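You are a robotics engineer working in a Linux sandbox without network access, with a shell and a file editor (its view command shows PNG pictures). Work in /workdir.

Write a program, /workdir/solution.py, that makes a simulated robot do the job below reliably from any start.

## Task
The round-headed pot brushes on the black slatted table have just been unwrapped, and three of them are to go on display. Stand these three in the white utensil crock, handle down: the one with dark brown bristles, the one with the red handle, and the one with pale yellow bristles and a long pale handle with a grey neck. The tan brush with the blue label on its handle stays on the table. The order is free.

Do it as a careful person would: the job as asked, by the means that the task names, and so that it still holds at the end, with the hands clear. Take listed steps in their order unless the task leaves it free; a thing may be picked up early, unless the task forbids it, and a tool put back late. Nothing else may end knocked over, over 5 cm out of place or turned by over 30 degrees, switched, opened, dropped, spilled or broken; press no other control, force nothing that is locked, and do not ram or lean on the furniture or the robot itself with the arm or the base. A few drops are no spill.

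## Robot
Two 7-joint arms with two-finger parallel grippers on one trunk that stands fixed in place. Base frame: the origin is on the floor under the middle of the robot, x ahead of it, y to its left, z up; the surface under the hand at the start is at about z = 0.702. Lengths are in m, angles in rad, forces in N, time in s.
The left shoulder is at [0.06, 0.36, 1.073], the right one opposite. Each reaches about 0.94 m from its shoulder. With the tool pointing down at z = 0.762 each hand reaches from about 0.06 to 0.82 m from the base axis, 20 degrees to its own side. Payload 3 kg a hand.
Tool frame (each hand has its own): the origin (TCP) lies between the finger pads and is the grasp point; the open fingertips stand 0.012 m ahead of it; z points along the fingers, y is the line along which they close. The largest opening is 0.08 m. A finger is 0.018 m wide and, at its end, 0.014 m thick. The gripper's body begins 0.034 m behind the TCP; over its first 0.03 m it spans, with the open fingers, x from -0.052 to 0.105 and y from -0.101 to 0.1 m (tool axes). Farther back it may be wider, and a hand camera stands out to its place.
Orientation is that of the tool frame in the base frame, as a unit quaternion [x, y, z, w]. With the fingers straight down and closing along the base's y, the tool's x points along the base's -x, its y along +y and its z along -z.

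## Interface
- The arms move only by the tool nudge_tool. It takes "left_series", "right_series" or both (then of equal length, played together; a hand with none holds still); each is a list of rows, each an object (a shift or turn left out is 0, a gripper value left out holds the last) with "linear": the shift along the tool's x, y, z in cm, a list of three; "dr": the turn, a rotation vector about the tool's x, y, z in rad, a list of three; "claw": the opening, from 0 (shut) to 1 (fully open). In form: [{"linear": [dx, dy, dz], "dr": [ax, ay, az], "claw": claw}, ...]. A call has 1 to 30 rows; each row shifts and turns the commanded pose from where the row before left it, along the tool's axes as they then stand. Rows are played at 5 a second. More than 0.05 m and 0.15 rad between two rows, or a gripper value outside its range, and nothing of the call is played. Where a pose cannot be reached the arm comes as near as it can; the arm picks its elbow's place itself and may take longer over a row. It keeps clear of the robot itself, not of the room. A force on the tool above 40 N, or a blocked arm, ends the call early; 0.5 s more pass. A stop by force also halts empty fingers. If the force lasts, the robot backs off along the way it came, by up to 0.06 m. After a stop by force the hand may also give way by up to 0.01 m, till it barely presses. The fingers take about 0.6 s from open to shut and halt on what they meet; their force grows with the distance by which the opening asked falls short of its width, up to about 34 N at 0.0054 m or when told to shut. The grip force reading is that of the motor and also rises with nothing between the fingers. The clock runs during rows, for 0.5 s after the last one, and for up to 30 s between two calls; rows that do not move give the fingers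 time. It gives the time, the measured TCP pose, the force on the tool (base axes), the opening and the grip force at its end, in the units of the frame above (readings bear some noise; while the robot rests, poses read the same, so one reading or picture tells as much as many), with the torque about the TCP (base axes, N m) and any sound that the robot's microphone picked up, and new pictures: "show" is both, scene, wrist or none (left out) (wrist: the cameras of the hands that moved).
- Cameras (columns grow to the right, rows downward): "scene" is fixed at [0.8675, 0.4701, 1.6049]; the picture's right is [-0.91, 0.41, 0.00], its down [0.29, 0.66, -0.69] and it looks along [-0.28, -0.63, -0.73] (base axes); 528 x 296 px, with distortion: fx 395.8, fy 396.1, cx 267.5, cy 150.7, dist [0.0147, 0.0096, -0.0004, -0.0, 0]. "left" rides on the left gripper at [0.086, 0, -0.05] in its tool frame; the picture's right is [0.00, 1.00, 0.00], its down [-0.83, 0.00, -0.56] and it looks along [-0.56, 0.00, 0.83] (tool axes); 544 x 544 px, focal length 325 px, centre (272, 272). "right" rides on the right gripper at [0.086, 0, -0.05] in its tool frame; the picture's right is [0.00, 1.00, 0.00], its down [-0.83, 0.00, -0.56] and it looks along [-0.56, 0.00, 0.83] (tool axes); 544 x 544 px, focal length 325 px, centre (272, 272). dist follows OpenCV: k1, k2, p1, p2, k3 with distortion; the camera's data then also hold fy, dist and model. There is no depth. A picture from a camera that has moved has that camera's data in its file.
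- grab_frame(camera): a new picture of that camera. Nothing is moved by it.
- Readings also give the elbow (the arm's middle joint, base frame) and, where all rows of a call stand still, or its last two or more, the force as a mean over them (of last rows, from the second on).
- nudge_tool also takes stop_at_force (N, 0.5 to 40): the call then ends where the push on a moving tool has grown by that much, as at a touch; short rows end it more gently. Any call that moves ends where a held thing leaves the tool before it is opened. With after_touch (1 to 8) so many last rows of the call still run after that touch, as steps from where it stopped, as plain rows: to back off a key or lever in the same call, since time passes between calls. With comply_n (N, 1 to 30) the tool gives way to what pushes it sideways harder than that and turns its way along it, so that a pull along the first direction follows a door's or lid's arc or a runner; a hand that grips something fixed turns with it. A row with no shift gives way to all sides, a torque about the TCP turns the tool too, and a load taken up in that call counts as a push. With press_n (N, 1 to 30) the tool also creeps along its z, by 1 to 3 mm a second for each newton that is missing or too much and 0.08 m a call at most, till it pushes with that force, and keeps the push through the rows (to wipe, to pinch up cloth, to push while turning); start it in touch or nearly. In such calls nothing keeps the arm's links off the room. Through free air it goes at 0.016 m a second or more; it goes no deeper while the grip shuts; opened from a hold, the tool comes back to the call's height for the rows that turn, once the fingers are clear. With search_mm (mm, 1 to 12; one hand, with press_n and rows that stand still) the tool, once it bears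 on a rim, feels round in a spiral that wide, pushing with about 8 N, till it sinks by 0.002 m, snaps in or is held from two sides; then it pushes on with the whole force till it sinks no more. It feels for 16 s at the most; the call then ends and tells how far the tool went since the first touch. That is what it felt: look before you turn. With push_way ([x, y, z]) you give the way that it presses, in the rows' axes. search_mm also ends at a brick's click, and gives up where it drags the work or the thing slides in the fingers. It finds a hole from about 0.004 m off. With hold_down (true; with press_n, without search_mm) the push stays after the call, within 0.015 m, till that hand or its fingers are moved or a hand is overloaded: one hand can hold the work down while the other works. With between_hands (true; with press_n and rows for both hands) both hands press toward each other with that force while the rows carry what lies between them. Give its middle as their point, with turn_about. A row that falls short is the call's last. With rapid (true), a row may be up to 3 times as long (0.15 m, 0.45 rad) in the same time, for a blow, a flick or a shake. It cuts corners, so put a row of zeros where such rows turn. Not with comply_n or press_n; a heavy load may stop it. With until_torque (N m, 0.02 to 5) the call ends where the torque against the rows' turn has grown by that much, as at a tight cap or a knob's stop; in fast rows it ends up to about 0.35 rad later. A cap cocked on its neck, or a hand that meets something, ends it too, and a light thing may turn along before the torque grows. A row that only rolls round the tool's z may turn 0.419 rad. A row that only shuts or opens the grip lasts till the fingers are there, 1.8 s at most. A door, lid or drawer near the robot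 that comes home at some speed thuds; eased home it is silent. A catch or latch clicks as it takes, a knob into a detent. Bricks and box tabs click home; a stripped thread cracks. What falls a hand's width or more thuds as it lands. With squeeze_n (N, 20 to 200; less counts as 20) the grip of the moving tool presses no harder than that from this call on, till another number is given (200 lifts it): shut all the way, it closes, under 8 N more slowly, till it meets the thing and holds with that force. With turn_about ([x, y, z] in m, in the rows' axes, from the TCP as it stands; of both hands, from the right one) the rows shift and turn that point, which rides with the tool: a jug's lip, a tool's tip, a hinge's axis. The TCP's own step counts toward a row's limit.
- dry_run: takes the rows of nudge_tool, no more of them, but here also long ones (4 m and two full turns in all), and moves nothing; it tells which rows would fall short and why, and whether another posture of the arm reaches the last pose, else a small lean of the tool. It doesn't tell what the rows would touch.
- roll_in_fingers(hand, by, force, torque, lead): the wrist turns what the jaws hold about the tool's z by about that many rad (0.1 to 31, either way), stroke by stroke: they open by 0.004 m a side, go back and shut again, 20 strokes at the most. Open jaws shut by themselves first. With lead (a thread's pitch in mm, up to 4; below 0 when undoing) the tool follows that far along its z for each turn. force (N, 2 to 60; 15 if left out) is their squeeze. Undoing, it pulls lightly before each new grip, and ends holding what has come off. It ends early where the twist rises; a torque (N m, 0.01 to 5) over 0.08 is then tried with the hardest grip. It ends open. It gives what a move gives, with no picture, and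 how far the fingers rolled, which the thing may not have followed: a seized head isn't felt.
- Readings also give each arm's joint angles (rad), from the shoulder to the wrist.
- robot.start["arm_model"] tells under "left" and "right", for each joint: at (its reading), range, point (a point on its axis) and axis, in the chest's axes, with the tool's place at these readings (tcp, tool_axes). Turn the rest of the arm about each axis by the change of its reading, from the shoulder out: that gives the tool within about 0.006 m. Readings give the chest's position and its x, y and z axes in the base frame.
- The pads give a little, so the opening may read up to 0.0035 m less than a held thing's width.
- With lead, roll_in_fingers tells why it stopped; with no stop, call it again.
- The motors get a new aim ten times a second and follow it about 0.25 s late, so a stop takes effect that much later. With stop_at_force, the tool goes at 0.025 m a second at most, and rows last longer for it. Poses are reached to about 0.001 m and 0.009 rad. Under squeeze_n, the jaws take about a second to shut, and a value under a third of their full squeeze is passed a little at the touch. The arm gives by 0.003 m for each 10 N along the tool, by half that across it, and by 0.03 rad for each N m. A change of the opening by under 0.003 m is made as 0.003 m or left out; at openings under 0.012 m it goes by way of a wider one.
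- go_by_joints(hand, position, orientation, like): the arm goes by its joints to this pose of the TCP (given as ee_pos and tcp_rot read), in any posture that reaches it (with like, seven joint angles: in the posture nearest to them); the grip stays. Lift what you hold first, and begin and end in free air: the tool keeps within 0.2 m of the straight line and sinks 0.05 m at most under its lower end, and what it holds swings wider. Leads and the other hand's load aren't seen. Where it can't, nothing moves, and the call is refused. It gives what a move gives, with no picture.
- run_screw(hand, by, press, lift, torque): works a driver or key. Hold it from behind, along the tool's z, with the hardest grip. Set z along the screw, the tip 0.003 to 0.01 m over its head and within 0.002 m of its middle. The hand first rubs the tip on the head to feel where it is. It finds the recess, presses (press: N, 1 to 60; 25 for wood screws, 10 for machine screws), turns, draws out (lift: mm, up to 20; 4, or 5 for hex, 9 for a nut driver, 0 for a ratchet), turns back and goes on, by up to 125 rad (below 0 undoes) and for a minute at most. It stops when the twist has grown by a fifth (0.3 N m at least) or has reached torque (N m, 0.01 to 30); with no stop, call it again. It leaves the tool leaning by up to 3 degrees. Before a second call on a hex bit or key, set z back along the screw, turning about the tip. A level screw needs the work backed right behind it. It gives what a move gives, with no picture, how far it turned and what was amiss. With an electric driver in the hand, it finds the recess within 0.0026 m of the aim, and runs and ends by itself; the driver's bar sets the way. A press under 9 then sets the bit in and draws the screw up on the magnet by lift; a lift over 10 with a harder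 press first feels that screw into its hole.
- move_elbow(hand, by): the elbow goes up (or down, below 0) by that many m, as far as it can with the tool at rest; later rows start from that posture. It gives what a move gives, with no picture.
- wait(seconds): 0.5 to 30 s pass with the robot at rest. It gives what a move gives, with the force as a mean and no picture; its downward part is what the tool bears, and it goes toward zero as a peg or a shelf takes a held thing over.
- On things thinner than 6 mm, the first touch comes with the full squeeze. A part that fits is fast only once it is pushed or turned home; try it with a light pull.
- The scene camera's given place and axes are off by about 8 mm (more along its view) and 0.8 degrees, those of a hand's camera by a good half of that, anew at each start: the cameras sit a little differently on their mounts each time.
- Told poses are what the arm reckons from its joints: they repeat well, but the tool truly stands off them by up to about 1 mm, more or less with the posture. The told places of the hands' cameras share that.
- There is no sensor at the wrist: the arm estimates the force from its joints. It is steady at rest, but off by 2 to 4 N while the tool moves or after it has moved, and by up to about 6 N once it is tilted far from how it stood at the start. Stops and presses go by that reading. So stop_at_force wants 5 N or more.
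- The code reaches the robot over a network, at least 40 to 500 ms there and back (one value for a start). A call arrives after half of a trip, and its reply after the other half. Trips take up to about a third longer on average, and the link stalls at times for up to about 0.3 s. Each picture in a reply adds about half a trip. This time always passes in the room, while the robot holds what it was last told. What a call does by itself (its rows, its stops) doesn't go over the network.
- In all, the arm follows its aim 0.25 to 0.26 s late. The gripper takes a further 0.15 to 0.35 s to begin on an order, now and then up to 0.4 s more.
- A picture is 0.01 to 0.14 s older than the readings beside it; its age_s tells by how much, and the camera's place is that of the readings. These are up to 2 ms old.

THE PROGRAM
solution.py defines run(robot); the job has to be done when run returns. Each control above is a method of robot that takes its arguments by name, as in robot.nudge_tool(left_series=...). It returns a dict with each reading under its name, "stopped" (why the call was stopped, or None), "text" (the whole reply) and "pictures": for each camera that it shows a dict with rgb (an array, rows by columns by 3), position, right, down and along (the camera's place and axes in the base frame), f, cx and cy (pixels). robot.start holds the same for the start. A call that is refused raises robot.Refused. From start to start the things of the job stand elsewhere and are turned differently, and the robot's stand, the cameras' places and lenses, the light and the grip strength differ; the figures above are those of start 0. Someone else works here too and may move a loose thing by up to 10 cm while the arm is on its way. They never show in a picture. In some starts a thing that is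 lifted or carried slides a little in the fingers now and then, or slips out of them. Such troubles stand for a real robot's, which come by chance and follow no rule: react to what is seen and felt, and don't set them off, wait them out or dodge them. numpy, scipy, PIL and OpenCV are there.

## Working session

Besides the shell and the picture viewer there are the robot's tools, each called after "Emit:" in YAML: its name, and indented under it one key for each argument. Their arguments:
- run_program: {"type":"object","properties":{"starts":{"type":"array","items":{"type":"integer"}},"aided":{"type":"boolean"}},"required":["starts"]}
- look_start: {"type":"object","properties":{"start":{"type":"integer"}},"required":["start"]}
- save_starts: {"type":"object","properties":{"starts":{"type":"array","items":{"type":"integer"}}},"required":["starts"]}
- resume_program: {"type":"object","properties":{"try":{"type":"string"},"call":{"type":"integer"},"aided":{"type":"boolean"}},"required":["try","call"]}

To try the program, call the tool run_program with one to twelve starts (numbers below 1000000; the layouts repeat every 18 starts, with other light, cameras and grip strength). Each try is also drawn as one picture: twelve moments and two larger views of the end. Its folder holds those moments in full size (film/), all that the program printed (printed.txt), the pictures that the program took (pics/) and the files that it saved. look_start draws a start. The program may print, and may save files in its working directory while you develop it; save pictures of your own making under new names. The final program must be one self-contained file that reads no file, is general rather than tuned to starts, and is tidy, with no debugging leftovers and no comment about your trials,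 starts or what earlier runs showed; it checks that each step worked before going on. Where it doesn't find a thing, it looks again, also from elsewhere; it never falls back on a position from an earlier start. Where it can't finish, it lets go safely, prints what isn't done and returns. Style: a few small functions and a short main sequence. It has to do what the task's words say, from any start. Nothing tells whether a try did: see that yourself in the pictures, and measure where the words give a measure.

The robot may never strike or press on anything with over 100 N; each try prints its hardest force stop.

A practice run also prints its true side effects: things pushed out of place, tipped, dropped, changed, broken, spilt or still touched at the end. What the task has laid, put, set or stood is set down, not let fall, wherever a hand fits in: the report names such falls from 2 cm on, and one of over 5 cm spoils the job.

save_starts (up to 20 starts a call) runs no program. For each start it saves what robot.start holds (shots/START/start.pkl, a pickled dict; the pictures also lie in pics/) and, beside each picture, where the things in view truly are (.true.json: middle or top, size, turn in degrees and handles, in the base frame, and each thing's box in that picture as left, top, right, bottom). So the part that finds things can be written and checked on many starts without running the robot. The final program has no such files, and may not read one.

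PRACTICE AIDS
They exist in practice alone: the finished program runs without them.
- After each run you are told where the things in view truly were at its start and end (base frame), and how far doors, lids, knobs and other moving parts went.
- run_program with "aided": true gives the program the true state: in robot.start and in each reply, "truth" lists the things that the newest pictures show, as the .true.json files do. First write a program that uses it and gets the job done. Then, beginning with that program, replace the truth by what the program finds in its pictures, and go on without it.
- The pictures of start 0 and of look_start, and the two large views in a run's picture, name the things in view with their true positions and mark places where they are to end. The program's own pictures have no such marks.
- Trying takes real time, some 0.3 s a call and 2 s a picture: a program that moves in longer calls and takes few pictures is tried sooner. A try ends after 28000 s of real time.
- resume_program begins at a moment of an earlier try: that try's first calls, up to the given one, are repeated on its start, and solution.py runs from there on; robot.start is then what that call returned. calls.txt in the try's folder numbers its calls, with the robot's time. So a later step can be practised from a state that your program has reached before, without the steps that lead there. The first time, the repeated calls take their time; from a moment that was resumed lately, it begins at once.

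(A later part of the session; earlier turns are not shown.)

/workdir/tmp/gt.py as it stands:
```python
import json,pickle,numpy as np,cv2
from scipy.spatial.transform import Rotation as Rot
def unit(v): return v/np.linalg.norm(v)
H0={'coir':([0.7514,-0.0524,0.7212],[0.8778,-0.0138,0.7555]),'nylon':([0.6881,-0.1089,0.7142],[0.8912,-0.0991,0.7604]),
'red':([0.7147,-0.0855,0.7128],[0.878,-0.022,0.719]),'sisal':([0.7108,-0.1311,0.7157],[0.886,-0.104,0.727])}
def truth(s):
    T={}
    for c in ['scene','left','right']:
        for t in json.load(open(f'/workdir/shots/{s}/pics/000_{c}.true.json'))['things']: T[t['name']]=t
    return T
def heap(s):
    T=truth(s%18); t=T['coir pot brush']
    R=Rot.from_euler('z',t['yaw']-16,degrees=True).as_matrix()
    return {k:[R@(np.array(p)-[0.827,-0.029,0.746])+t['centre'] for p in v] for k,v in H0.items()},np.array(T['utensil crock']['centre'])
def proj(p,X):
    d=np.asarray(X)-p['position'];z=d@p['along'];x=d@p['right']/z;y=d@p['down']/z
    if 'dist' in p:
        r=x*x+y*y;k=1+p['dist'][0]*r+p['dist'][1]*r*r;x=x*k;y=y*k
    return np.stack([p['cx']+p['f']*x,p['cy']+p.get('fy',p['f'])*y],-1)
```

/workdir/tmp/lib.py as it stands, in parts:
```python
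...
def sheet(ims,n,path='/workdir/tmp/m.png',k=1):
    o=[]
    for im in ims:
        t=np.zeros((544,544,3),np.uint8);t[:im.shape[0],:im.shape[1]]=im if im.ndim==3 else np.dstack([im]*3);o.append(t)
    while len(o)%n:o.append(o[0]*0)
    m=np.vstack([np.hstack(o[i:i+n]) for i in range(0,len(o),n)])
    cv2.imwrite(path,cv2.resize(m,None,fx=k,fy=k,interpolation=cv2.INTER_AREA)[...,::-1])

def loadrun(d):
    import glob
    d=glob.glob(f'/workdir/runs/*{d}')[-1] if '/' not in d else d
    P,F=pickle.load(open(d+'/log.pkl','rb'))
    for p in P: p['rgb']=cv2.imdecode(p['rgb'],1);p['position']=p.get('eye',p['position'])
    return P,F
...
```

View /workdir/runs/009_start205/film.png

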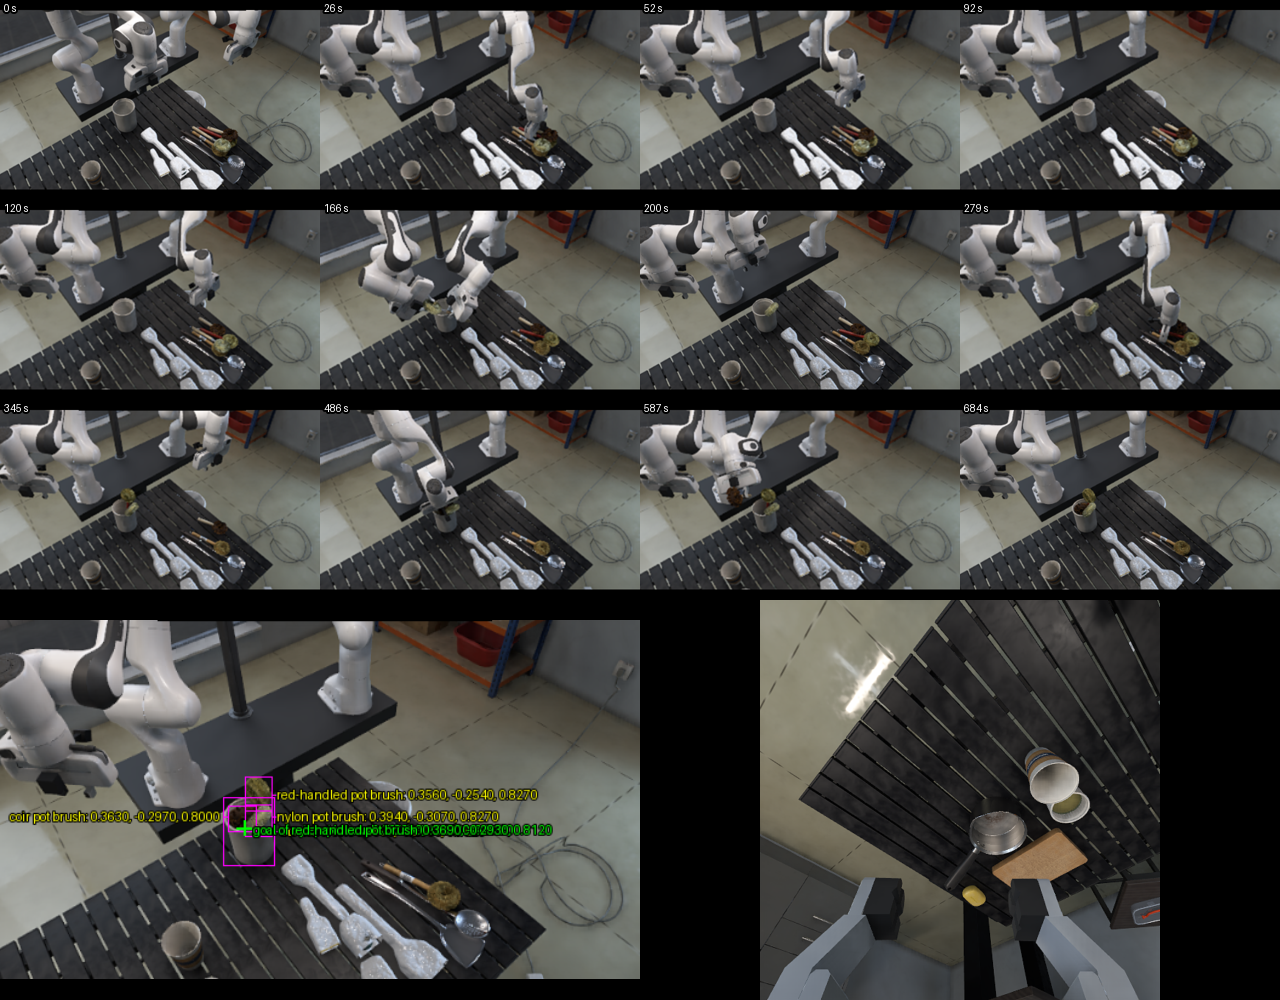

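```bash
cd /workdir; cat > tmp/sb.sh <<'EOF'
#!/bin/bash
# setbacks with context: sb.sh run lines
sed -E 's/ q \[[-0-9. ]{30,}\]//; s/  +/ /g; s/stopped in //; s/the force on the tool changed by as much as was asked.*/FORCE/; s/the held thing left the tool.*/LEFT/' /workdir/runs/*$1/log.txt | awk '!(/SETBACK/ && p){print} {p=/SETBACK/}' | grep -B${2:-3} SETBACK | cut -c1-170
EOF
chmod +x tmp/sb.sh; tmp/sb.sh 009_start205 4
```

```text
 plan left [0.752 0.063 0.738] z [ 0.25 0.068 -0.966] x [-0.932 -0.254 -0.259] {'left': 0.38}
16 nudge l t26 [0.752 0.062 0.737] w 0.036 F [0.9, 0.5, -0.7] 
17 nudge l t28 [0.752 0.062 0.739] w 0.0192 F [1.1, 0.1, 2.0] 
18 nudge l t29 [0.737 0.058 0.797] w 0.0 F [0.2, 0.7, -0.6] STOP row 5 (left hand): LEFT
!! SETBACK in pick_up it slipped out of the fingers
--
34 pic 11 left
 fit dark brown q [0.51 0.99 0.86 0.82 0.75] [0.803 0.073 0.751] [0.954 0.064 0.292] [-0.28 -0.147 0.949] ERR [-1 -2 -2]
 plan left [0.731 0.068 0.731] z [ 0.291 0.019 -0.957] x [-0.954 -0.064 -0.292] {'left': 0.45}
35 nudge l t57 [0.73 0.067 0.738] w 0.0355 F [-1.0, 1.6, -0.2] STOP row 2 (left hand): FORCE
!! SETBACK in pick_up the hand was held up
--
51 pic 16 left
 fit dark brown q [0.57 0.91 0.83 0.81 0.74] [0.791 0.069 0.745] [0.968 0.05 0.245] [-0.24 -0.087 0.967] ERR [-2 -2 -2]
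 plan left [0.706 0.065 0.726] z [ 0.245 0.013 -0.97 ] x [-0.968 -0.05 -0.245] {'left': 0.73}
52 nudge l t84 [0.704 0.064 0.735] w 0.0355 F [0.1, 0.4, -0.5] STOP row 2 (left hand): FORCE
!! SETBACK in pick_up the hand was held up
--
 plan left [0.684 0.063 0.72 ] z [ 0.246 0.015 -0.969] x [-0.967 -0.059 -0.246] {'left': 1.85}
69 nudge l t113 [0.684 0.063 0.72 ] w 0.0355 F [1.0, 1.4, -1.8] 
70 nudge l t115 [0.684 0.064 0.72 ] w 0.0192 F [0.9, 1.6, -1.8] 
71 nudge l t117 [0.664 0.062 0.797] w 0.0 F [0.4, 0.0, -1.2] STOP row 6 (left hand): LEFT
!! SETBACK in pick_up it slipped out of the fingers
--
126 pic 37 left
 fit red-handled q [0.52 0.75 0.58 0.58 0.63] [0.834 0.091 0.718] [0.882 0.472 0.023] [ 0.044 -0.13 0.991] ERR [ 0 -2 0]
 plan left [0.741 0.041 0.717] z [ 0.021 0.011 -1. ] x [-0.882 -0.472 -0.023] {'left': 0.22}
127 nudge l t217 [0.739 0.035 0.765] w 0.0362 F [-0.2, 0.6, -1.8] STOP row 1 (left hand): FORCE
!! SETBACK in pick_up the hand was held up
--
143 pic 42 left
 fit red-handled q [0.74 0.99 0.69 0.79 0.87] [0.831 0.092 0.721] [0.865 0.502 0.006] [-0.003 -0.008 1. ] ERR [-2 -1 4]
 plan left [0.72 0.027 0.722] z [ 0.006 0.003 -1. ] x [-0.865 -0.502 -0.006] {'left': 0.78}
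144 nudge l t248 [0.72 0.026 0.731] w 0.0362 F [-0.2, 0.6, -1.0] STOP row 2 (left hand): FORCE
!! SETBACK in pick_up the hand was held up
--
 plan left [0.669 0.075 0.718] z [-0.022 -0.009 -1. ] x [-0.924 -0.383 0.024] {'left': 0.15}
198 nudge l t356 [0.669 0.075 0.718] w 0.0362 F [0.6, 1.7, -0.5] 
199 nudge l t358 [0.668 0.075 0.718] w 0.0185 F [0.8, 1.9, -0.6] 
200 nudge l t360 [0.67 0.076 0.776] w 0.0 F [0.2, 1.1, -1.1] STOP row 5 (left hand): LEFT
!! SETBACK in pick_up it slipped out of the fingers
--
236 pic 65 right
 fit dark brown q [0.97 0.24 0.6 ] [ 0.357 -0.305 0.979] [-0.077 -0.142 0.987] [-0.868 0.496 0.003] ERR [-3 3 0]
 crock q 0.54 [ 0.365 -0.291 0.862] ERR [-2. 1.]
237 nudge r t435 [ 0.356 -0.308 0.959] w 0.0324 F [-0.2, -1.8, -1.3] STOP row 2 (right hand): FORCE
!! SETBACK in lower_into_crock the handle did not reach the bottom
--
242 pic 67 right
 fit dark brown q [0.93 0.26 0.6 ] [ 0.366 -0.312 0.979] [ 0.049 -0.016 0.999] [-0.868 0.493 0.05 ] ERR [-3 -5 0]
 crock q 0.52 [ 0.365 -0.294 0.862] ERR [-2. -2.]
243 nudge r t450 [ 0.362 -0.316 0.971] w 0.0326 F [2.0, -0.2, -0.6] STOP row 2 (right hand): FORCE
!! SETBACK in lower_into_crock the handle did not reach the bottom
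--
248 pic 69 right
 fit dark brown q [0.9 0.39 0.65] [ 0.368 -0.309 0.982] [0.055 0.013 0.998] [-0.942 0.332 0.047] ERR [-4 0 0]
 crock q 0.58 [ 0.366 -0.291 0.862] ERR [-1. 1.]
249 nudge r t465 [ 0.365 -0.312 0.952] w 0.0326 F [-1.2, 0.3, -0.4] STOP row 2 (right hand): FORCE
!! SETBACK in lower_into_crock the handle did not reach the bottom
--
 fit dark brown q [0.74 0.51 0.63] [ 0.368 -0.307 0.979] [-0.116 -0.039 0.992] [-0.175 -0.983 -0.059] ERR [-6 -1 -2]
 crock q 0.47 [ 0.364 -0.293 0.862] ERR [-3. -1.]
255 nudge r t485 [ 0.376 -0.309 0.892] w 0.0324 F [0.2, -0.5, 2.4] 
256 nudge r t486 [ 0.376 -0.31 0.885] w 0.0324 F [-0.6, -0.8, 0.4] STOP row 5 (right hand): FORCE
!! SETBACK in lower_into_crock the handle did not reach the bottom
--
261 pic 73 right
 fit dark brown q [0.95 0.31 0.63] [ 0.359 -0.309 0.982] [-0.046 -0.101 0.994] [-0.934 0.357 -0.007] ERR [-4 4 -1]
 crock q 0.54 [ 0.368 -0.292 0.862] ERR [-0. 0.]
262 nudge r t504 [ 0.356 -0.311 0.95 ] w 0.0326 F [-0.9, -0.7, -2.2] STOP row 2 (right hand): FORCE
!! SETBACK in lower_into_crock the handle did not reach the bottom
--
308 pic 84 right
 fit dark brown q [0.98 0.25 0.62] [ 0.357 -0.306 0.981] [-0.132 -0.149 0.98 ] [-0.768 0.641 -0.006] ERR [-2 1 0]
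 crock q 0.49 [ 0.368 -0.294 0.862] ERR [ 0. -2.]
309 nudge r t622 [ 0.354 -0.308 0.965] w 0.0326 F [-0.7, 0.4, 0.3] STOP row 2 (right hand): FORCE
!! SETBACK in lower_into_crock the handle did not reach the bottom
--
314 pic 86 right
 fit dark brown q [0.97 0.22 0.6 ] [ 0.349 -0.295 0.979] [-0.081 -0.016 0.997] [0.502 0.863 0.054] ERR [-2 0 0]
 crock q 0.52 [ 0.366 -0.295 0.862] ERR [-2. -3.]
315 nudge r t642 [ 0.355 -0.295 0.906] w 0.0326 F [1.2, 0.5, -0.9] STOP row 3 (right hand): FORCE
!! SETBACK in lower_into_crock the handle did not reach the bottom
```

```bash
cd /workdir && for d in runs/00[579]_*; do grep -H -B2 "held thing left" $d/log.txt | sed -E 's/ q \[[-0-9. ]{30,}\]//; s/  +/ /g; s/stopped in //; s/the held thing left the tool.*/LEFT/; s/runs.//; s/.log.txt//' | cut -c1-130; done; grep "standing" runs/009_start205/log.txt | cut -c1-130 | head -8; tmp/sb.sh 009_start199 4
```

```text
005_start181-156 pic 44 left
005_start181- crock q 0.39 [ 0.382 -0.283 0.862] ERR [2. 1.]
005_start181:157 nudge l t312 [ 0.367 -0.227 1.088] w 0.0 F [0.1, -1.8, 0.7] STOP row 5 (left hand): LEFT
007_start202-50 nudge r t91 [ 0.797 -0.052 0.739] w 0.0151 F [0.3, -1.6, 2.2] 
007_start202-51 nudge r t93 [ 0.778 -0.054 0.817] w 0.0151 F [1.1, -1.8, -2.3] 
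007_start202:52 nudge r t95 [ 0.754 -0.054 0.922] w 0.0 F [0.4, -1.8, -0.5] STOP row 4 (right hand): LEFT
007_start203-== survey
007_start203- plan right [0.543 0.173 1.12 ] z [ 0. -0. -1.] x [-0.924 0.383 -0. ] {'right': 0.43}
007_start203:33 go_by r t63 [0.489 0.292 1.061] w 0.0 F [-1.0, -1.2, -0.5] dlike 0.89 STOP stopped (right hand): LEFT
--
007_start203-171 nudge l t326 [0.619 0.547 0.718] w 0.0361 F [1.1, 0.1, 1.4] 
007_start203-172 nudge l t328 [0.619 0.546 0.718] w 0.0183 F [0.6, -1.1, -0.3] 
007_start203:173 nudge l t330 [0.619 0.543 0.799] w 0.0 F [-0.4, 0.0, -0.2] STOP row 6 (left hand): LEFT
009_start199-16 nudge l t32 [0.79 0.009 0.737] w 0.0358 F [0.2, 0.2, 0.4] 
009_start199-17 nudge l t34 [0.791 0.008 0.738] w 0.0193 F [0.5, 0.1, 1.9] 
009_start199:18 nudge l t36 [0.766 0.009 0.804] w 0.0 F [0.2, 0.5, -1.7] STOP row 6 (left hand): LEFT
009_start205-16 nudge l t26 [0.752 0.062 0.737] w 0.036 F [0.9, 0.5, -0.7] 
009_start205-17 nudge l t28 [0.752 0.062 0.739] w 0.0192 F [1.1, 0.1, 2.0] 
009_start205:18 nudge l t29 [0.737 0.058 0.797] w 0.0 F [0.2, 0.7, -0.6] STOP row 5 (left hand): LEFT
--
009_start205-69 nudge l t113 [0.684 0.063 0.72 ] w 0.0355 F [1.0, 1.4, -1.8] 
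009_start205-70 nudge l t115 [0.684 0.064 0.72 ] w 0.0192 F [0.9, 1.6, -1.8] 
009_start205:71 nudge l t117 [0.664 0.062 0.797] w 0.0 F [0.4, 0.0, -1.2] STOP row 6 (left hand): LEFT
--
009_start205-198 nudge l t356 [0.669 0.075 0.718] w 0.0362 F [0.6, 1.7, -0.5] 
009_start205-199 nudge l t358 [0.668 0.075 0.718] w 0.0185 F [0.8, 1.9, -0.6] 
009_start205:200 nudge l t360 [0.67 0.076 0.776] w 0.0 F [0.2, 1.1, -1.1] STOP row 5 (left hand): LEFT
009_start212-55 nudge r t111 [ 0.795 -0.054 0.742] w 0.0363 F [1.0, 0.1, 1.5] 
009_start212-56 nudge r t113 [ 0.795 -0.054 0.742] w 0.0156 F [1.5, 0.0, 1.3] 
009_start212:57 nudge r t115 [ 0.775 -0.054 0.819] w 0.0 F [2.0, 0.5, 0.6] STOP row 6 (right hand): LEFT
009_start231-16 nudge l t23 [0.751 0.164 0.739] w 0.0365 F [-1.4, 0.6, -1.6] 
009_start231-17 nudge l t25 [0.751 0.164 0.739] w 0.0192 F [-1.4, 1.2, 0.3] 
009_start231:18 nudge l t27 [0.731 0.157 0.816] w 0.0 F [-0.2, 0.4, -1.4] STOP row 6 (left hand): LEFT
    standing pale yellow q 0.89 [ 0.422 -0.286  0.922] [0.21  0.033 0.977] [ 0.898  0.389 -0.206] ERR [ 8  5 10]
    standing pale yellow q 0.95 [ 0.421 -0.287  0.927] [0.2   0.032 0.979] [ 0.949  0.243 -0.201] ERR [12  4 10]
    standing pale yellow q 0.9 [ 0.423 -0.285  0.922] [0.213 0.049 0.976] [ 0.936  0.275 -0.218] ERR [ 8  4 11]
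    standing red-handled q 0.96 [ 0.349 -0.243  0.895] [-0.083  0.281  0.956] [-0.476  0.832 -0.286] ERR [-8  1 -7]
    standing pale yellow q 0.93 [ 0.423 -0.286  0.924] [0.171 0.036 0.985] [ 0.971  0.162 -0.175] ERR [ 9  3 16]
    standing red-handled q 0.96 [ 0.347 -0.244  0.899] [-0.079  0.258  0.963] [-0.502  0.824 -0.263] ERR [-5 -2 -6]
    standing pale yellow q 0.83 [ 0.42  -0.286  0.923] [0.203 0.059 0.977] [ 0.866  0.455 -0.207] ERR [8 7 7]
    standing red-handled q 0.95 [ 0.349 -0.243  0.898] [-0.083  0.252  0.964] [-0.514  0.818 -0.258] ERR [-5  2 -7]
 plan left [0.79 0.009 0.738] z [ 0.339 0.006 -0.941] x [-0.906 -0.265 -0.329] {'left': 0.72}
16 nudge l t32 [0.79 0.009 0.737] w 0.0358 F [0.2, 0.2, 0.4] 
17 nudge l t34 [0.791 0.008 0.738] w 0.0193 F [0.5, 0.1, 1.9] 
18 nudge l t36 [0.766 0.009 0.804] w 0.0 F [0.2, 0.5, -1.7] STOP row 6 (left hand): LEFT
!! SETBACK in pick_up it slipped out of the fingers
--
33 pic 11 left
 fit dark brown q [0.5 1. 0.94 0.95 0.75] [0.834 0.029 0.749] [0.964 0.056 0.261] [-0.253 -0.114 0.961] ERR [ 0 -2 1]
 plan left [0.762 0.024 0.731] z [ 0.26 0.015 -0.965] x [-0.964 -0.056 -0.261] {'left': 0.27}
34 nudge l t66 [0.76 0.024 0.737] w 0.0358 F [-0.1, -0.2, 0.7] STOP row 2 (left hand): FORCE
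!! SETBACK in pick_up the hand was held up
```

```bash
cd /workdir && sed -E 's/ q \[[-0-9. ]{30,}\]//; s/  +/ /g; s/stopped in //; s/the force on the tool changed by as much as was asked.*/FORCE/' runs/009_start205/log.txt | grep -m1 -A18 "== lower_into" | cut -c1-150; python3 - <<'EOF'
import sys;sys.path.insert(0,'/workdir/tmp')
from lib import *
ims=[]
for d,I in (('009_start205',(5,10,11,16,21)),('009_start199',(10,11,16))):
    P,F=loadrun(d);ims+=[P[i]['rgb'] for i in I]
sheet(ims,4,k=.8)
EOF
```

```text
== lower_into_crock right
 plan right [0.039 0.014 0.077] z [ 0.934 0.34 -0.112] x [0.105 0.038 0.994] {'right': 0.85}
105 go_by r t176 [ 0.427 -0.271 1.149] w 0.0326 F [0.9, -2.3, -2.8] dlike 0.01 
106 pic 30 right
 fit pale yellow q [0.99 0.77 0.88] [ 0.425 -0.269 1.129] [0.092 0.044 0.995] [ 0.926 0.363 -0.102] ERR [-2 0 0]
 crock q 0.69 [ 0.367 -0.294 0.862] ERR [ 0. -2.]
107 nudge r t180 [ 0.424 -0.277 1.093] w 0.0326 F [0.5, -0.9, 0.7] 
108 pic 31 right
 fit pale yellow q [0.99 0.76 0.87] [ 0.421 -0.275 1.073] [0.108 0.041 0.993] [ 0.934 0.338 -0.115] ERR [-1 1 0]
 crock q 0.68 [ 0.367 -0.293 0.862] ERR [-0. -1.]
109 nudge r t186 [ 0.412 -0.28 0.984] w 0.0326 F [0.6, -1.2, -2.1] 
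110 nudge r t188 [ 0.409 -0.281 0.958] w 0.0326 F [1.2, -1.9, 0.9] STOP row 11 (right hand): FORCE
111 nudge r t190 [ 0.409 -0.281 0.958] w 0.0456 F [1.4, -1.7, 0.6] 
112 nudge r t191 [ 0.409 -0.28 1.078] w 0.0456 F [0.0, -0.5, -2.5] 
== survey
 plan left [ 0.324 -0.293 1.12 ] z [ 0. 0. -1.] x [-1. 0. 0.] {'left': -0.1, 'right': -0.02}
113 go_by r t194 [ 0.33 -0.63 1.153] w 0.0456 F [1.2, 0.3, -1.1] dlike 0.01 
114 go_by l t198 [ 0.323 -0.294 1.12 ] w 0.0451 F [0.3, 1.1, -1.5] dlike 0.04 
115 pic 32 left
```

View /workdir/tmp/m.png

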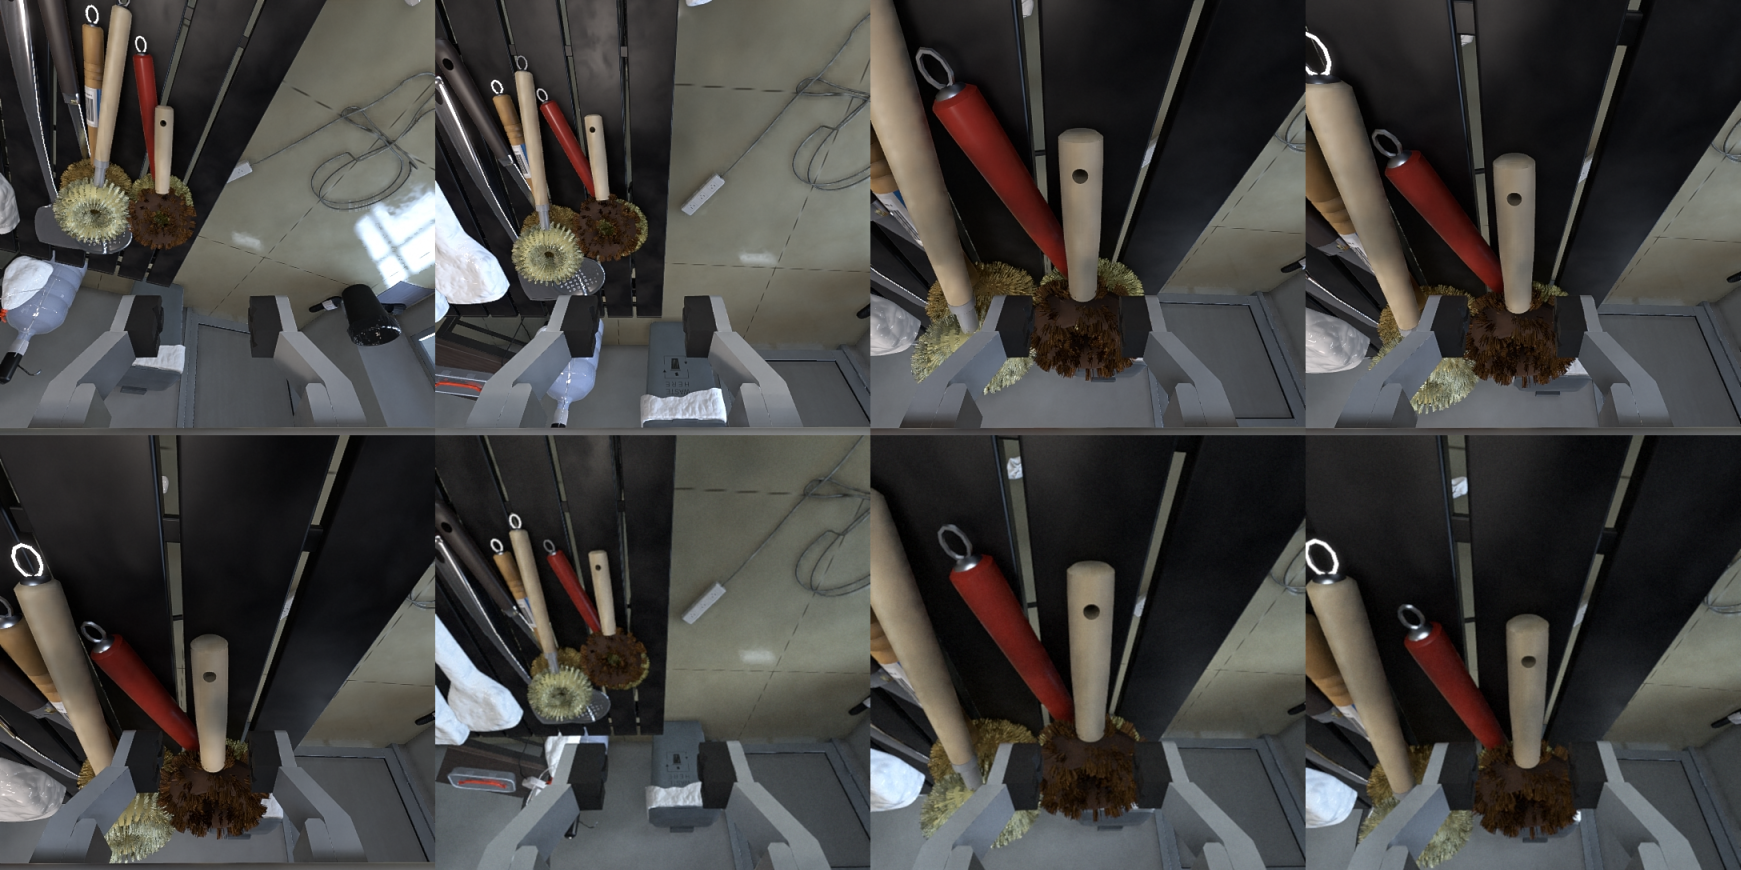

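```bash
cd /workdir && cat build.sh && wc -l src/*.py && cat src/a_head.py src/b_see.py
```

```text
#!/bin/bash
cd /workdir; cat src/a_head.py src/b_see.py src/c_move.py src/d_job.py > solution.py
[ "$1" = final ] || cat src/z_dev.py $2 >> solution.py
python3 -m py_compile solution.py && wc -l solution.py
  133 src/a_head.py
  157 src/b_see.py
  189 src/c_move.py
  271 src/d_job.py
   73 src/z_dev.py
  823 total
"""Stand three pot brushes, handle down, in the utensil crock.

One hand lifts a brush by its handle and offers the head to the other, which takes it by
its faces, lowers it into the crock until the handle touches the bottom, and lets go.
A pose is a pair (position, rotation matrix). A brush's pose has its origin in the middle
of the head, x from the handle to the head and z across the head's faces.
"""
from collections import namedtuple
from contextlib import suppress

import cv2
import numpy as np
from scipy.spatial.distance import cdist
from scipy.spatial.transform import Rotation

# neck, end, tip, grip: from the middle of the head to the handle's two ends, to the end of its
# hanging ring and to where it is picked up. radii: of the handle at its two ends.
# foot, mouth: how far off the crock's axis it is stood, at the bottom and at the rim.
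Brush = namedtuple("Brush", "name bristles handle neck end tip grip radii foot mouth")
# The brushes on top of the heap come first; the short one needs the crock's whole mouth.
BRUSHES = [Brush("dark brown", "brown", "wood", 0.043, 0.135, 0.135, 0.075, (0.009, 0.0103), -0.004, 0.009),
           Brush("pale yellow", "yellow", "wood", 0.067, 0.211, 0.229, 0.094, (0.008, 0.0092), 0.016, 0.033),
           Brush("red-handled", "olive", "red", 0.042, 0.175, 0.195, 0.105, (0.0075, 0.0105), 0.016, 0.033)]
HEAD_RING, HEAD_TUBE, HEAD_GRIP = 0.0245, 0.0187, 0.02
TABLE = 0.702
CROCK_RADIUS, CROCK_WALL, CROCK_FLOOR, CROCK_RIM = 0.0615, 0.008, TABLE + 0.009, TABLE + 0.16

SIDE = {"left": 1, "right": -1}
OTHER = {"left": "right", "right": "left"}
# The arm's links, and the tangents of the angles by which their joints' axes are set off from them.
UPPER_ARM, FOREARM, UPPER_SKEW, FORE_SKEW, WRIST_OFFSET, HAND_LENGTH = 0.3265, 0.3928, -0.2605, 0.2144, 0.088, 0.207
# The gripper as balls (x, y, z, radius) in the tool's frame.
FINGERS = np.array([[0, side * y, z, radius] for side in (-1, 1)
                    for y, z, radius in ((0.028, 0.002, 0.011), (0.032, -0.018, 0.014))])
PALM = np.array([[0, y, -0.064, 0.03] for y in np.linspace(-0.07, 0.07, 5)] +
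                [[0, -0.085, -0.049, 0.015], [0, 0.085, -0.049, 0.015], [-0.032, 0, -0.056, 0.022],
                 [0.045, 0, -0.062, 0.025], [0.085, 0, -0.057, 0.023], [0, 0, -0.13, 0.055], [0, 0, -0.2, 0.06]])

# Hue in degrees, saturation and brightness, each as a range, in logarithmic colour.
COLOURS = {"wood": ((35, 76), (0.07, 0.36), (4.0, 9.0)),
           "red": ((-20, 28), (0.35, 9.0), (2.8, 9.0)),
           "brown": ((30, 68), (0.27, 9.0), (0.0, 4.3)),
           "yellow": ((79, 120), (0.12, 0.50), (3.9, 9.0)),
           "olive": ((75, 105), (0.33, 9.0), (3.2, 9.0)),
           "white": ((-999, 999), (-9.0, 0.16), (4.15, 9.0)),
           "black": ((-999, 999), (-9.0, 0.2), (0.0, 4.1))}

X, Y, UP = np.eye(3)
RNG = np.random.default_rng(0)


class Setback(Exception):
    """A step did not work; the brush is to be looked for and tried again."""


# ---------------------------------------------------------------- geometry

def unit(v):
    return v / np.maximum(np.linalg.norm(v, axis=-1, keepdims=True), 1e-9)


def across(v, axis):
    """The direction of v's part at right angles to a unit axis."""
    return unit(v - np.sum(v * axis, axis=-1, keepdims=True) * axis)


def turn(vector):
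    return Rotation.from_rotvec(vector).as_matrix()


def frame(x, z):
    """The rotation with this x axis, and its z axis as near to z as may be."""
    x = unit(x)
    z = across(z, x)
    return np.stack([x, np.cross(z, x), z], axis=-1)


def level(angle):
    return np.stack([np.cos(angle), np.sin(angle), 0 * angle], axis=-1)


def circle(count):
    return level(np.arange(count) * 2 * np.pi / count)


def grid(*axes):
    return np.stack(np.meshgrid(*axes), axis=-1).reshape(-1, len(axes))


def compose(a, b):
    return a[0] + a[1] @ b[0], a[1] @ b[1]


def invert(a):
    return -a[1].T @ a[0], a[1].T


def shifted(pose, offset):
    """The pose moved along its own axes."""
    return pose[0] + pose[1] @ offset, pose[1]


def by_the_handle(brush, pose):
    return shifted(pose, -brush.grip * X)


def placed(balls, pose):
    """Balls (x, y, z, radius) moved to a pose, or to each of several poses."""
    centres = pose[0][..., None, :] + balls[:, :3] @ np.swapaxes(pose[1], -1, -2)
    return np.concatenate([centres, np.broadcast_to(balls[:, 3:], centres[..., :1].shape)], axis=-1)


def maximise(score, spread, rounds=14, count=500):
    """Cross-entropy search round zero; score(samples, gap) is judged ever more finely."""
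    mean, cover = np.zeros(len(spread)), np.diag(np.square(spread))
    for gap in np.geomspace(0.005, 0.001, rounds):
        samples = RNG.multivariate_normal(mean, cover, count)
        samples[0] = mean
        best = samples[np.argsort(-score(samples, gap))[:count // 16]]
        cover = 0.25 * cover + 0.75 * (best - mean).T @ (best - mean) / len(best)
        mean = best.mean(axis=0)
    return mean


def peaks(places, scores, count, apart):
    """The indices of the best scores whose places lie apart from each other."""
    found, scores = [], scores.copy()
    while len(found) < count and scores.max() > -np.inf:
        found.append(scores.argmax())
        scores[np.linalg.norm(places - places[found[-1]], axis=1) < apart] = -np.inf
    return found


# ---------------------------------------------------------------- seeing

def within(values, limits, soft):
    return np.clip(np.minimum(values - limits[0], limits[1] - values) / soft + 0.5, 0, 1)


def colour_maps(rgb):
    """For each named colour, how well each pixel has it; also the brightness, and where any bristles are."""
    log = np.log(cv2.GaussianBlur(rgb.astype(np.float32), (0, 0), 0.8) + 6)
    light = log.mean(axis=2)
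    tint = log[..., :2] - log[..., 1:]
    tint -= np.median(tint[np.linalg.norm(tint, axis=2) < 0.16], axis=0) + np.float32([0, 0.01])
    hue, depth = np.degrees(np.arctan2(tint[..., 1], tint[..., 0])), np.linalg.norm(tint, axis=2)
    maps = {name: within(hue, hues, 16) * within(depth, depths, 0.09) * within(light, lights, 0.5)
            for name, (hues, depths, lights) in COLOURS.items()}
    rough = within(cv2.GaussianBlur(np.abs(light - cv2.GaussianBlur(light, (0, 0), 2)), (0, 0), 3), (0.018, 9), 0.012)
    return dict(maps, light=light, bristles=rough * np.max([maps[brush.bristles] for brush in BRUSHES], axis=0))


class View:
    """A picture that can be read at points in space."""

    def __init__(self, picture, mount_error=np.zeros(3)):
        self.axes = np.column_stack([picture["right"], picture["down"], picture["along"]])
        self.eye = picture["position"] + self.axes @ mount_error
        self.focal = np.array([picture["f"], picture.get("fy", picture["f"])])
        self.centre = np.array([picture["cx"], picture["cy"]])
        self.bulge = picture.get("dist", [0, 0])[:2]
        self.maps = colour_maps(picture["rgb"])

    def read(self, name, points):
        """The map's values at an array (n, m, 3) of points; 0 outside the picture."""
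        local = (points - self.eye) @ self.axes
        flat = np.clip(local[..., :2] / np.maximum(local[..., 2:], 1e-4), -3, 3)
        r2 = np.sum(flat ** 2, axis=-1, keepdims=True)
        pixels = flat * (1 + self.bulge[0] * r2 + self.bulge[1] * r2 ** 2) * self.focal + self.centre
        return cv2.remap(self.maps[name], pixels.astype(np.float32), None, cv2.INTER_LINEAR)

    def step(self, name, points, outward):
        """By how much the map falls across an outline."""
        return self.read(name, points - outward) - self.read(name, points + outward)


def mount_error(picture, tool, opening):
    """Where a hand's camera truly sits, in its own axes, from the edges of the dark finger pads."""
    view = View(picture)
    edge = Y * opening / 2 + np.vstack([np.linspace([0.009, 0.0092, 0.009], [0.009, 0.0092, -0.005], 12),
                                        np.linspace([0.0085, 0.008, -0.0055], [-0.0085, 0.008, -0.0055], 12)])
    edges = np.vstack([edge, edge * [1, -1, 1]])
    inward, on_top = -np.sign(edges[:, 1:2]) * tool[1][:, 1], edges[:, 0] == 0.009
    edges, error = tool[0] + edges @ tool[1].T, np.zeros(3)
    for reach, gap in ((0.018, 0.0009), (0.002, 0.0003)):
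        errors = error + grid(*[np.linspace(-reach, reach, 31)] * 3)
        contrast = view.step("light", edges - errors[:, None], inward * gap)
        error = errors[np.where(on_top, 2.5 * np.tanh(contrast), np.tanh(np.abs(contrast) / 0.4)).sum(axis=1).argmax()]
    return view.axes.T @ error


def head_score(brush, view, places, turns, gap):
    """How well the picture shows this brush's head at each of these poses."""
    place, normal = places[:, None], turns[:, None, :, 2]
    ray = place - view.eye
    outward = across(circle(20) @ view.axes.T, unit(ray))
    extent = HEAD_TUBE + HEAD_RING * np.sqrt(np.abs(1 - np.sum(outward * normal, axis=-1, keepdims=True) ** 2))
    outward = unit(outward - extent * ray / np.sum(ray ** 2, axis=-1, keepdims=True))
    ring = place + HEAD_RING * across(outward, normal)
    outline = sum(view.step(brush.bristles, ring + HEAD_TUBE * outward, outward * width) for width in (2 * gap, 0.005))
    return 0.4 * outline.mean(axis=1) + 0.2 * view.read(brush.bristles, ring).mean(axis=1)


def handle_score(brush, view, places, turns, gap):
    """How well the picture shows the handle's two sides and its end at each of these poses."""
    place, axis = places[:, None], turns[:, None, :, 0]
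    middle = place - np.linspace(brush.neck + 0.004, brush.end - 0.004, 14)[:, None] * axis
    side, radii = unit(np.cross(axis, middle - view.eye)), np.linspace(*brush.radii, 14)[:, None]
    sides = sum(view.step(brush.handle, middle + way * radii, way * gap) for way in (side, -side))
    end = place - brush.end * axis
    ray = unit(end - view.eye)
    outward = across(-axis, ray)
    tip = view.step(brush.handle, end + radii[-1] * outward * np.abs(np.sum(ray * axis, -1, keepdims=True)),
                    outward * 1.5 * gap)
    return 0.425 * sides.mean(axis=1) + 0.15 * tip[:, 0]


def brush_score(brush, views, places, turns, gap):
    return sum(head_score(brush, view, places, turns, gap) + handle_score(brush, view, places, turns, gap)
               for view in views) / (2 * len(views))


def match(score, brush, views, pose):
    return score(brush, views, pose[0][None], pose[1][None], 0.003)[0]


def fit_brush(brush, views, pose, spread, pivot=0.0):
    """The pose near this one that best fits the views. It may shift along, and turn about, its own
    axes by about `spread`; it turns about the point `pivot` down the handle."""
    def moved(changes):
        turns = pose[1] @ turn(changes[:, 3:])
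        return pose[0] + (changes[:, :3] - pivot * X) @ pose[1].T + pivot * turns[:, :, 0], turns

    def score(changes, gap):
        return brush_score(brush, views, *moved(changes), gap) - 0.004 * np.sum((changes / spread) ** 2, axis=1)

    places, turns = moved(maximise(score, spread)[None])
    return places[0], turns[0]


def spot_brush(brush, view):
    """The likeliest pose of a brush lying on the table in one view, and how well it fits."""
    places = grid(np.arange(0.1, 1.15, 0.012), np.arange(-0.95, 0.95, 0.012), [TABLE + 0.035])
    heads = head_score(brush, view, places, np.eye(3)[None], 0.006)
    near = places[peaks(places, heads, 12, 0.02)]
    places = np.concatenate([near + (view.eye - near) * rise / (view.eye[2] - TABLE) for rise in (-0.017, 0, 0.02)])
    slopes = (places[:, 2] - TABLE - 0.011) / brush.end
    turns = frame((circle(120) + slopes[:, None, None] * UP).reshape(-1, 3), UP)
    places = np.repeat(places, 120, axis=0)
    scores = brush_score(brush, [view], places, turns, 0.006)
    poses = [fit_brush(brush, [view], (places[i], turns[i]), [0.006, 0.006, 0.004, 0.1, 0.03, 0.05], brush.end / 2)
             for i in peaks(places - brush.end * turns[:, :, 0], scores, 3, 0.015)]
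    return max(((match(brush_score, brush, [view], pose), pose) for pose in poses), key=lambda found: found[0])


def spot_standing(brush, view, crock):
    """The likeliest pose of a brush standing in the crock, and how well its head fits."""
    lean, way, roll = grid(np.linspace(0.03, 0.45, 8), np.arange(40) * np.pi / 20, np.arange(6) * np.pi / 6).T
    turns = frame(UP + lean[:, None] * level(way), level(roll))
    places = crock + (CROCK_FLOOR - CROCK_RIM) * UP + brush.tip * turns[:, :, 0]
    best = head_score(brush, view, places, turns, 0.004).argmax()
    pose = fit_brush(brush, [view], (places[best], turns[best]), [0.005, 0.005, 0.005, 0.2, 0.02, 0.02])
    return match(head_score, brush, view, pose), pose


def crock_score(view, places, gap):
    """How well the picture shows the white crock with the middle of its rim at each of these places."""
    place, radial = places[:, None], circle(36)
    rim = place + (CROCK_RADIUS - CROCK_WALL / 2) * radial
    white, shown = view.read("white", rim), np.maximum(1 - view.read("bristles", rim).mean(axis=1), 0.5)
    outer, inner = (np.tanh((view.read("light", rim) - view.read("light", rim + way * radial)) / 0.3)
                    for way in (CROCK_WALL / 2 + gap, -CROCK_WALL / 2 - gap))
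    middle = place - np.linspace(0, CROCK_RIM - TABLE, 6)[:, None] * UP
    side = unit(np.cross(UP, middle - view.eye))
    arc = unit(unit((place - view.eye) * [1, 1, 0]) + np.linspace(-1.5, 1.5, 7)[:, None] * side[:, :1])
    outline = np.hstack([view.step("white", centre + way * CROCK_RADIUS, way * 2 * gap)
                         for centre, way in ((middle, side), (middle, -side), (place, arc), (middle[:, -1:], -arc))])
    signs = 0.2 * (outer + inner) + 0.3 * np.minimum(outer, inner) + 0.3 * outline.mean(axis=1, keepdims=True)
    return (signs * white).mean(axis=1) / shown


def spot_crock(view, near=None):
    """The likeliest place of the crock's rim in one view, anywhere or near a place, and how well it fits."""
    places = grid(np.arange(0.1, 1.1, 0.008), np.arange(-0.9, 0.9, 0.008), [CROCK_RIM])
    if near is not None:
        places = places[np.linalg.norm(places - near, axis=1) < 0.13]
    places = np.array([place + maximise(lambda shifts, gap: crock_score(view, place + shifts, gap + 0.001), [0.006, 0.006, 0])
                       for place in places[peaks(places, crock_score(view, places, 0.006), 3, 0.02)]])
    scores = crock_score(view, places, 0.003)
    return scores.max(), places[scores.argmax()]
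```

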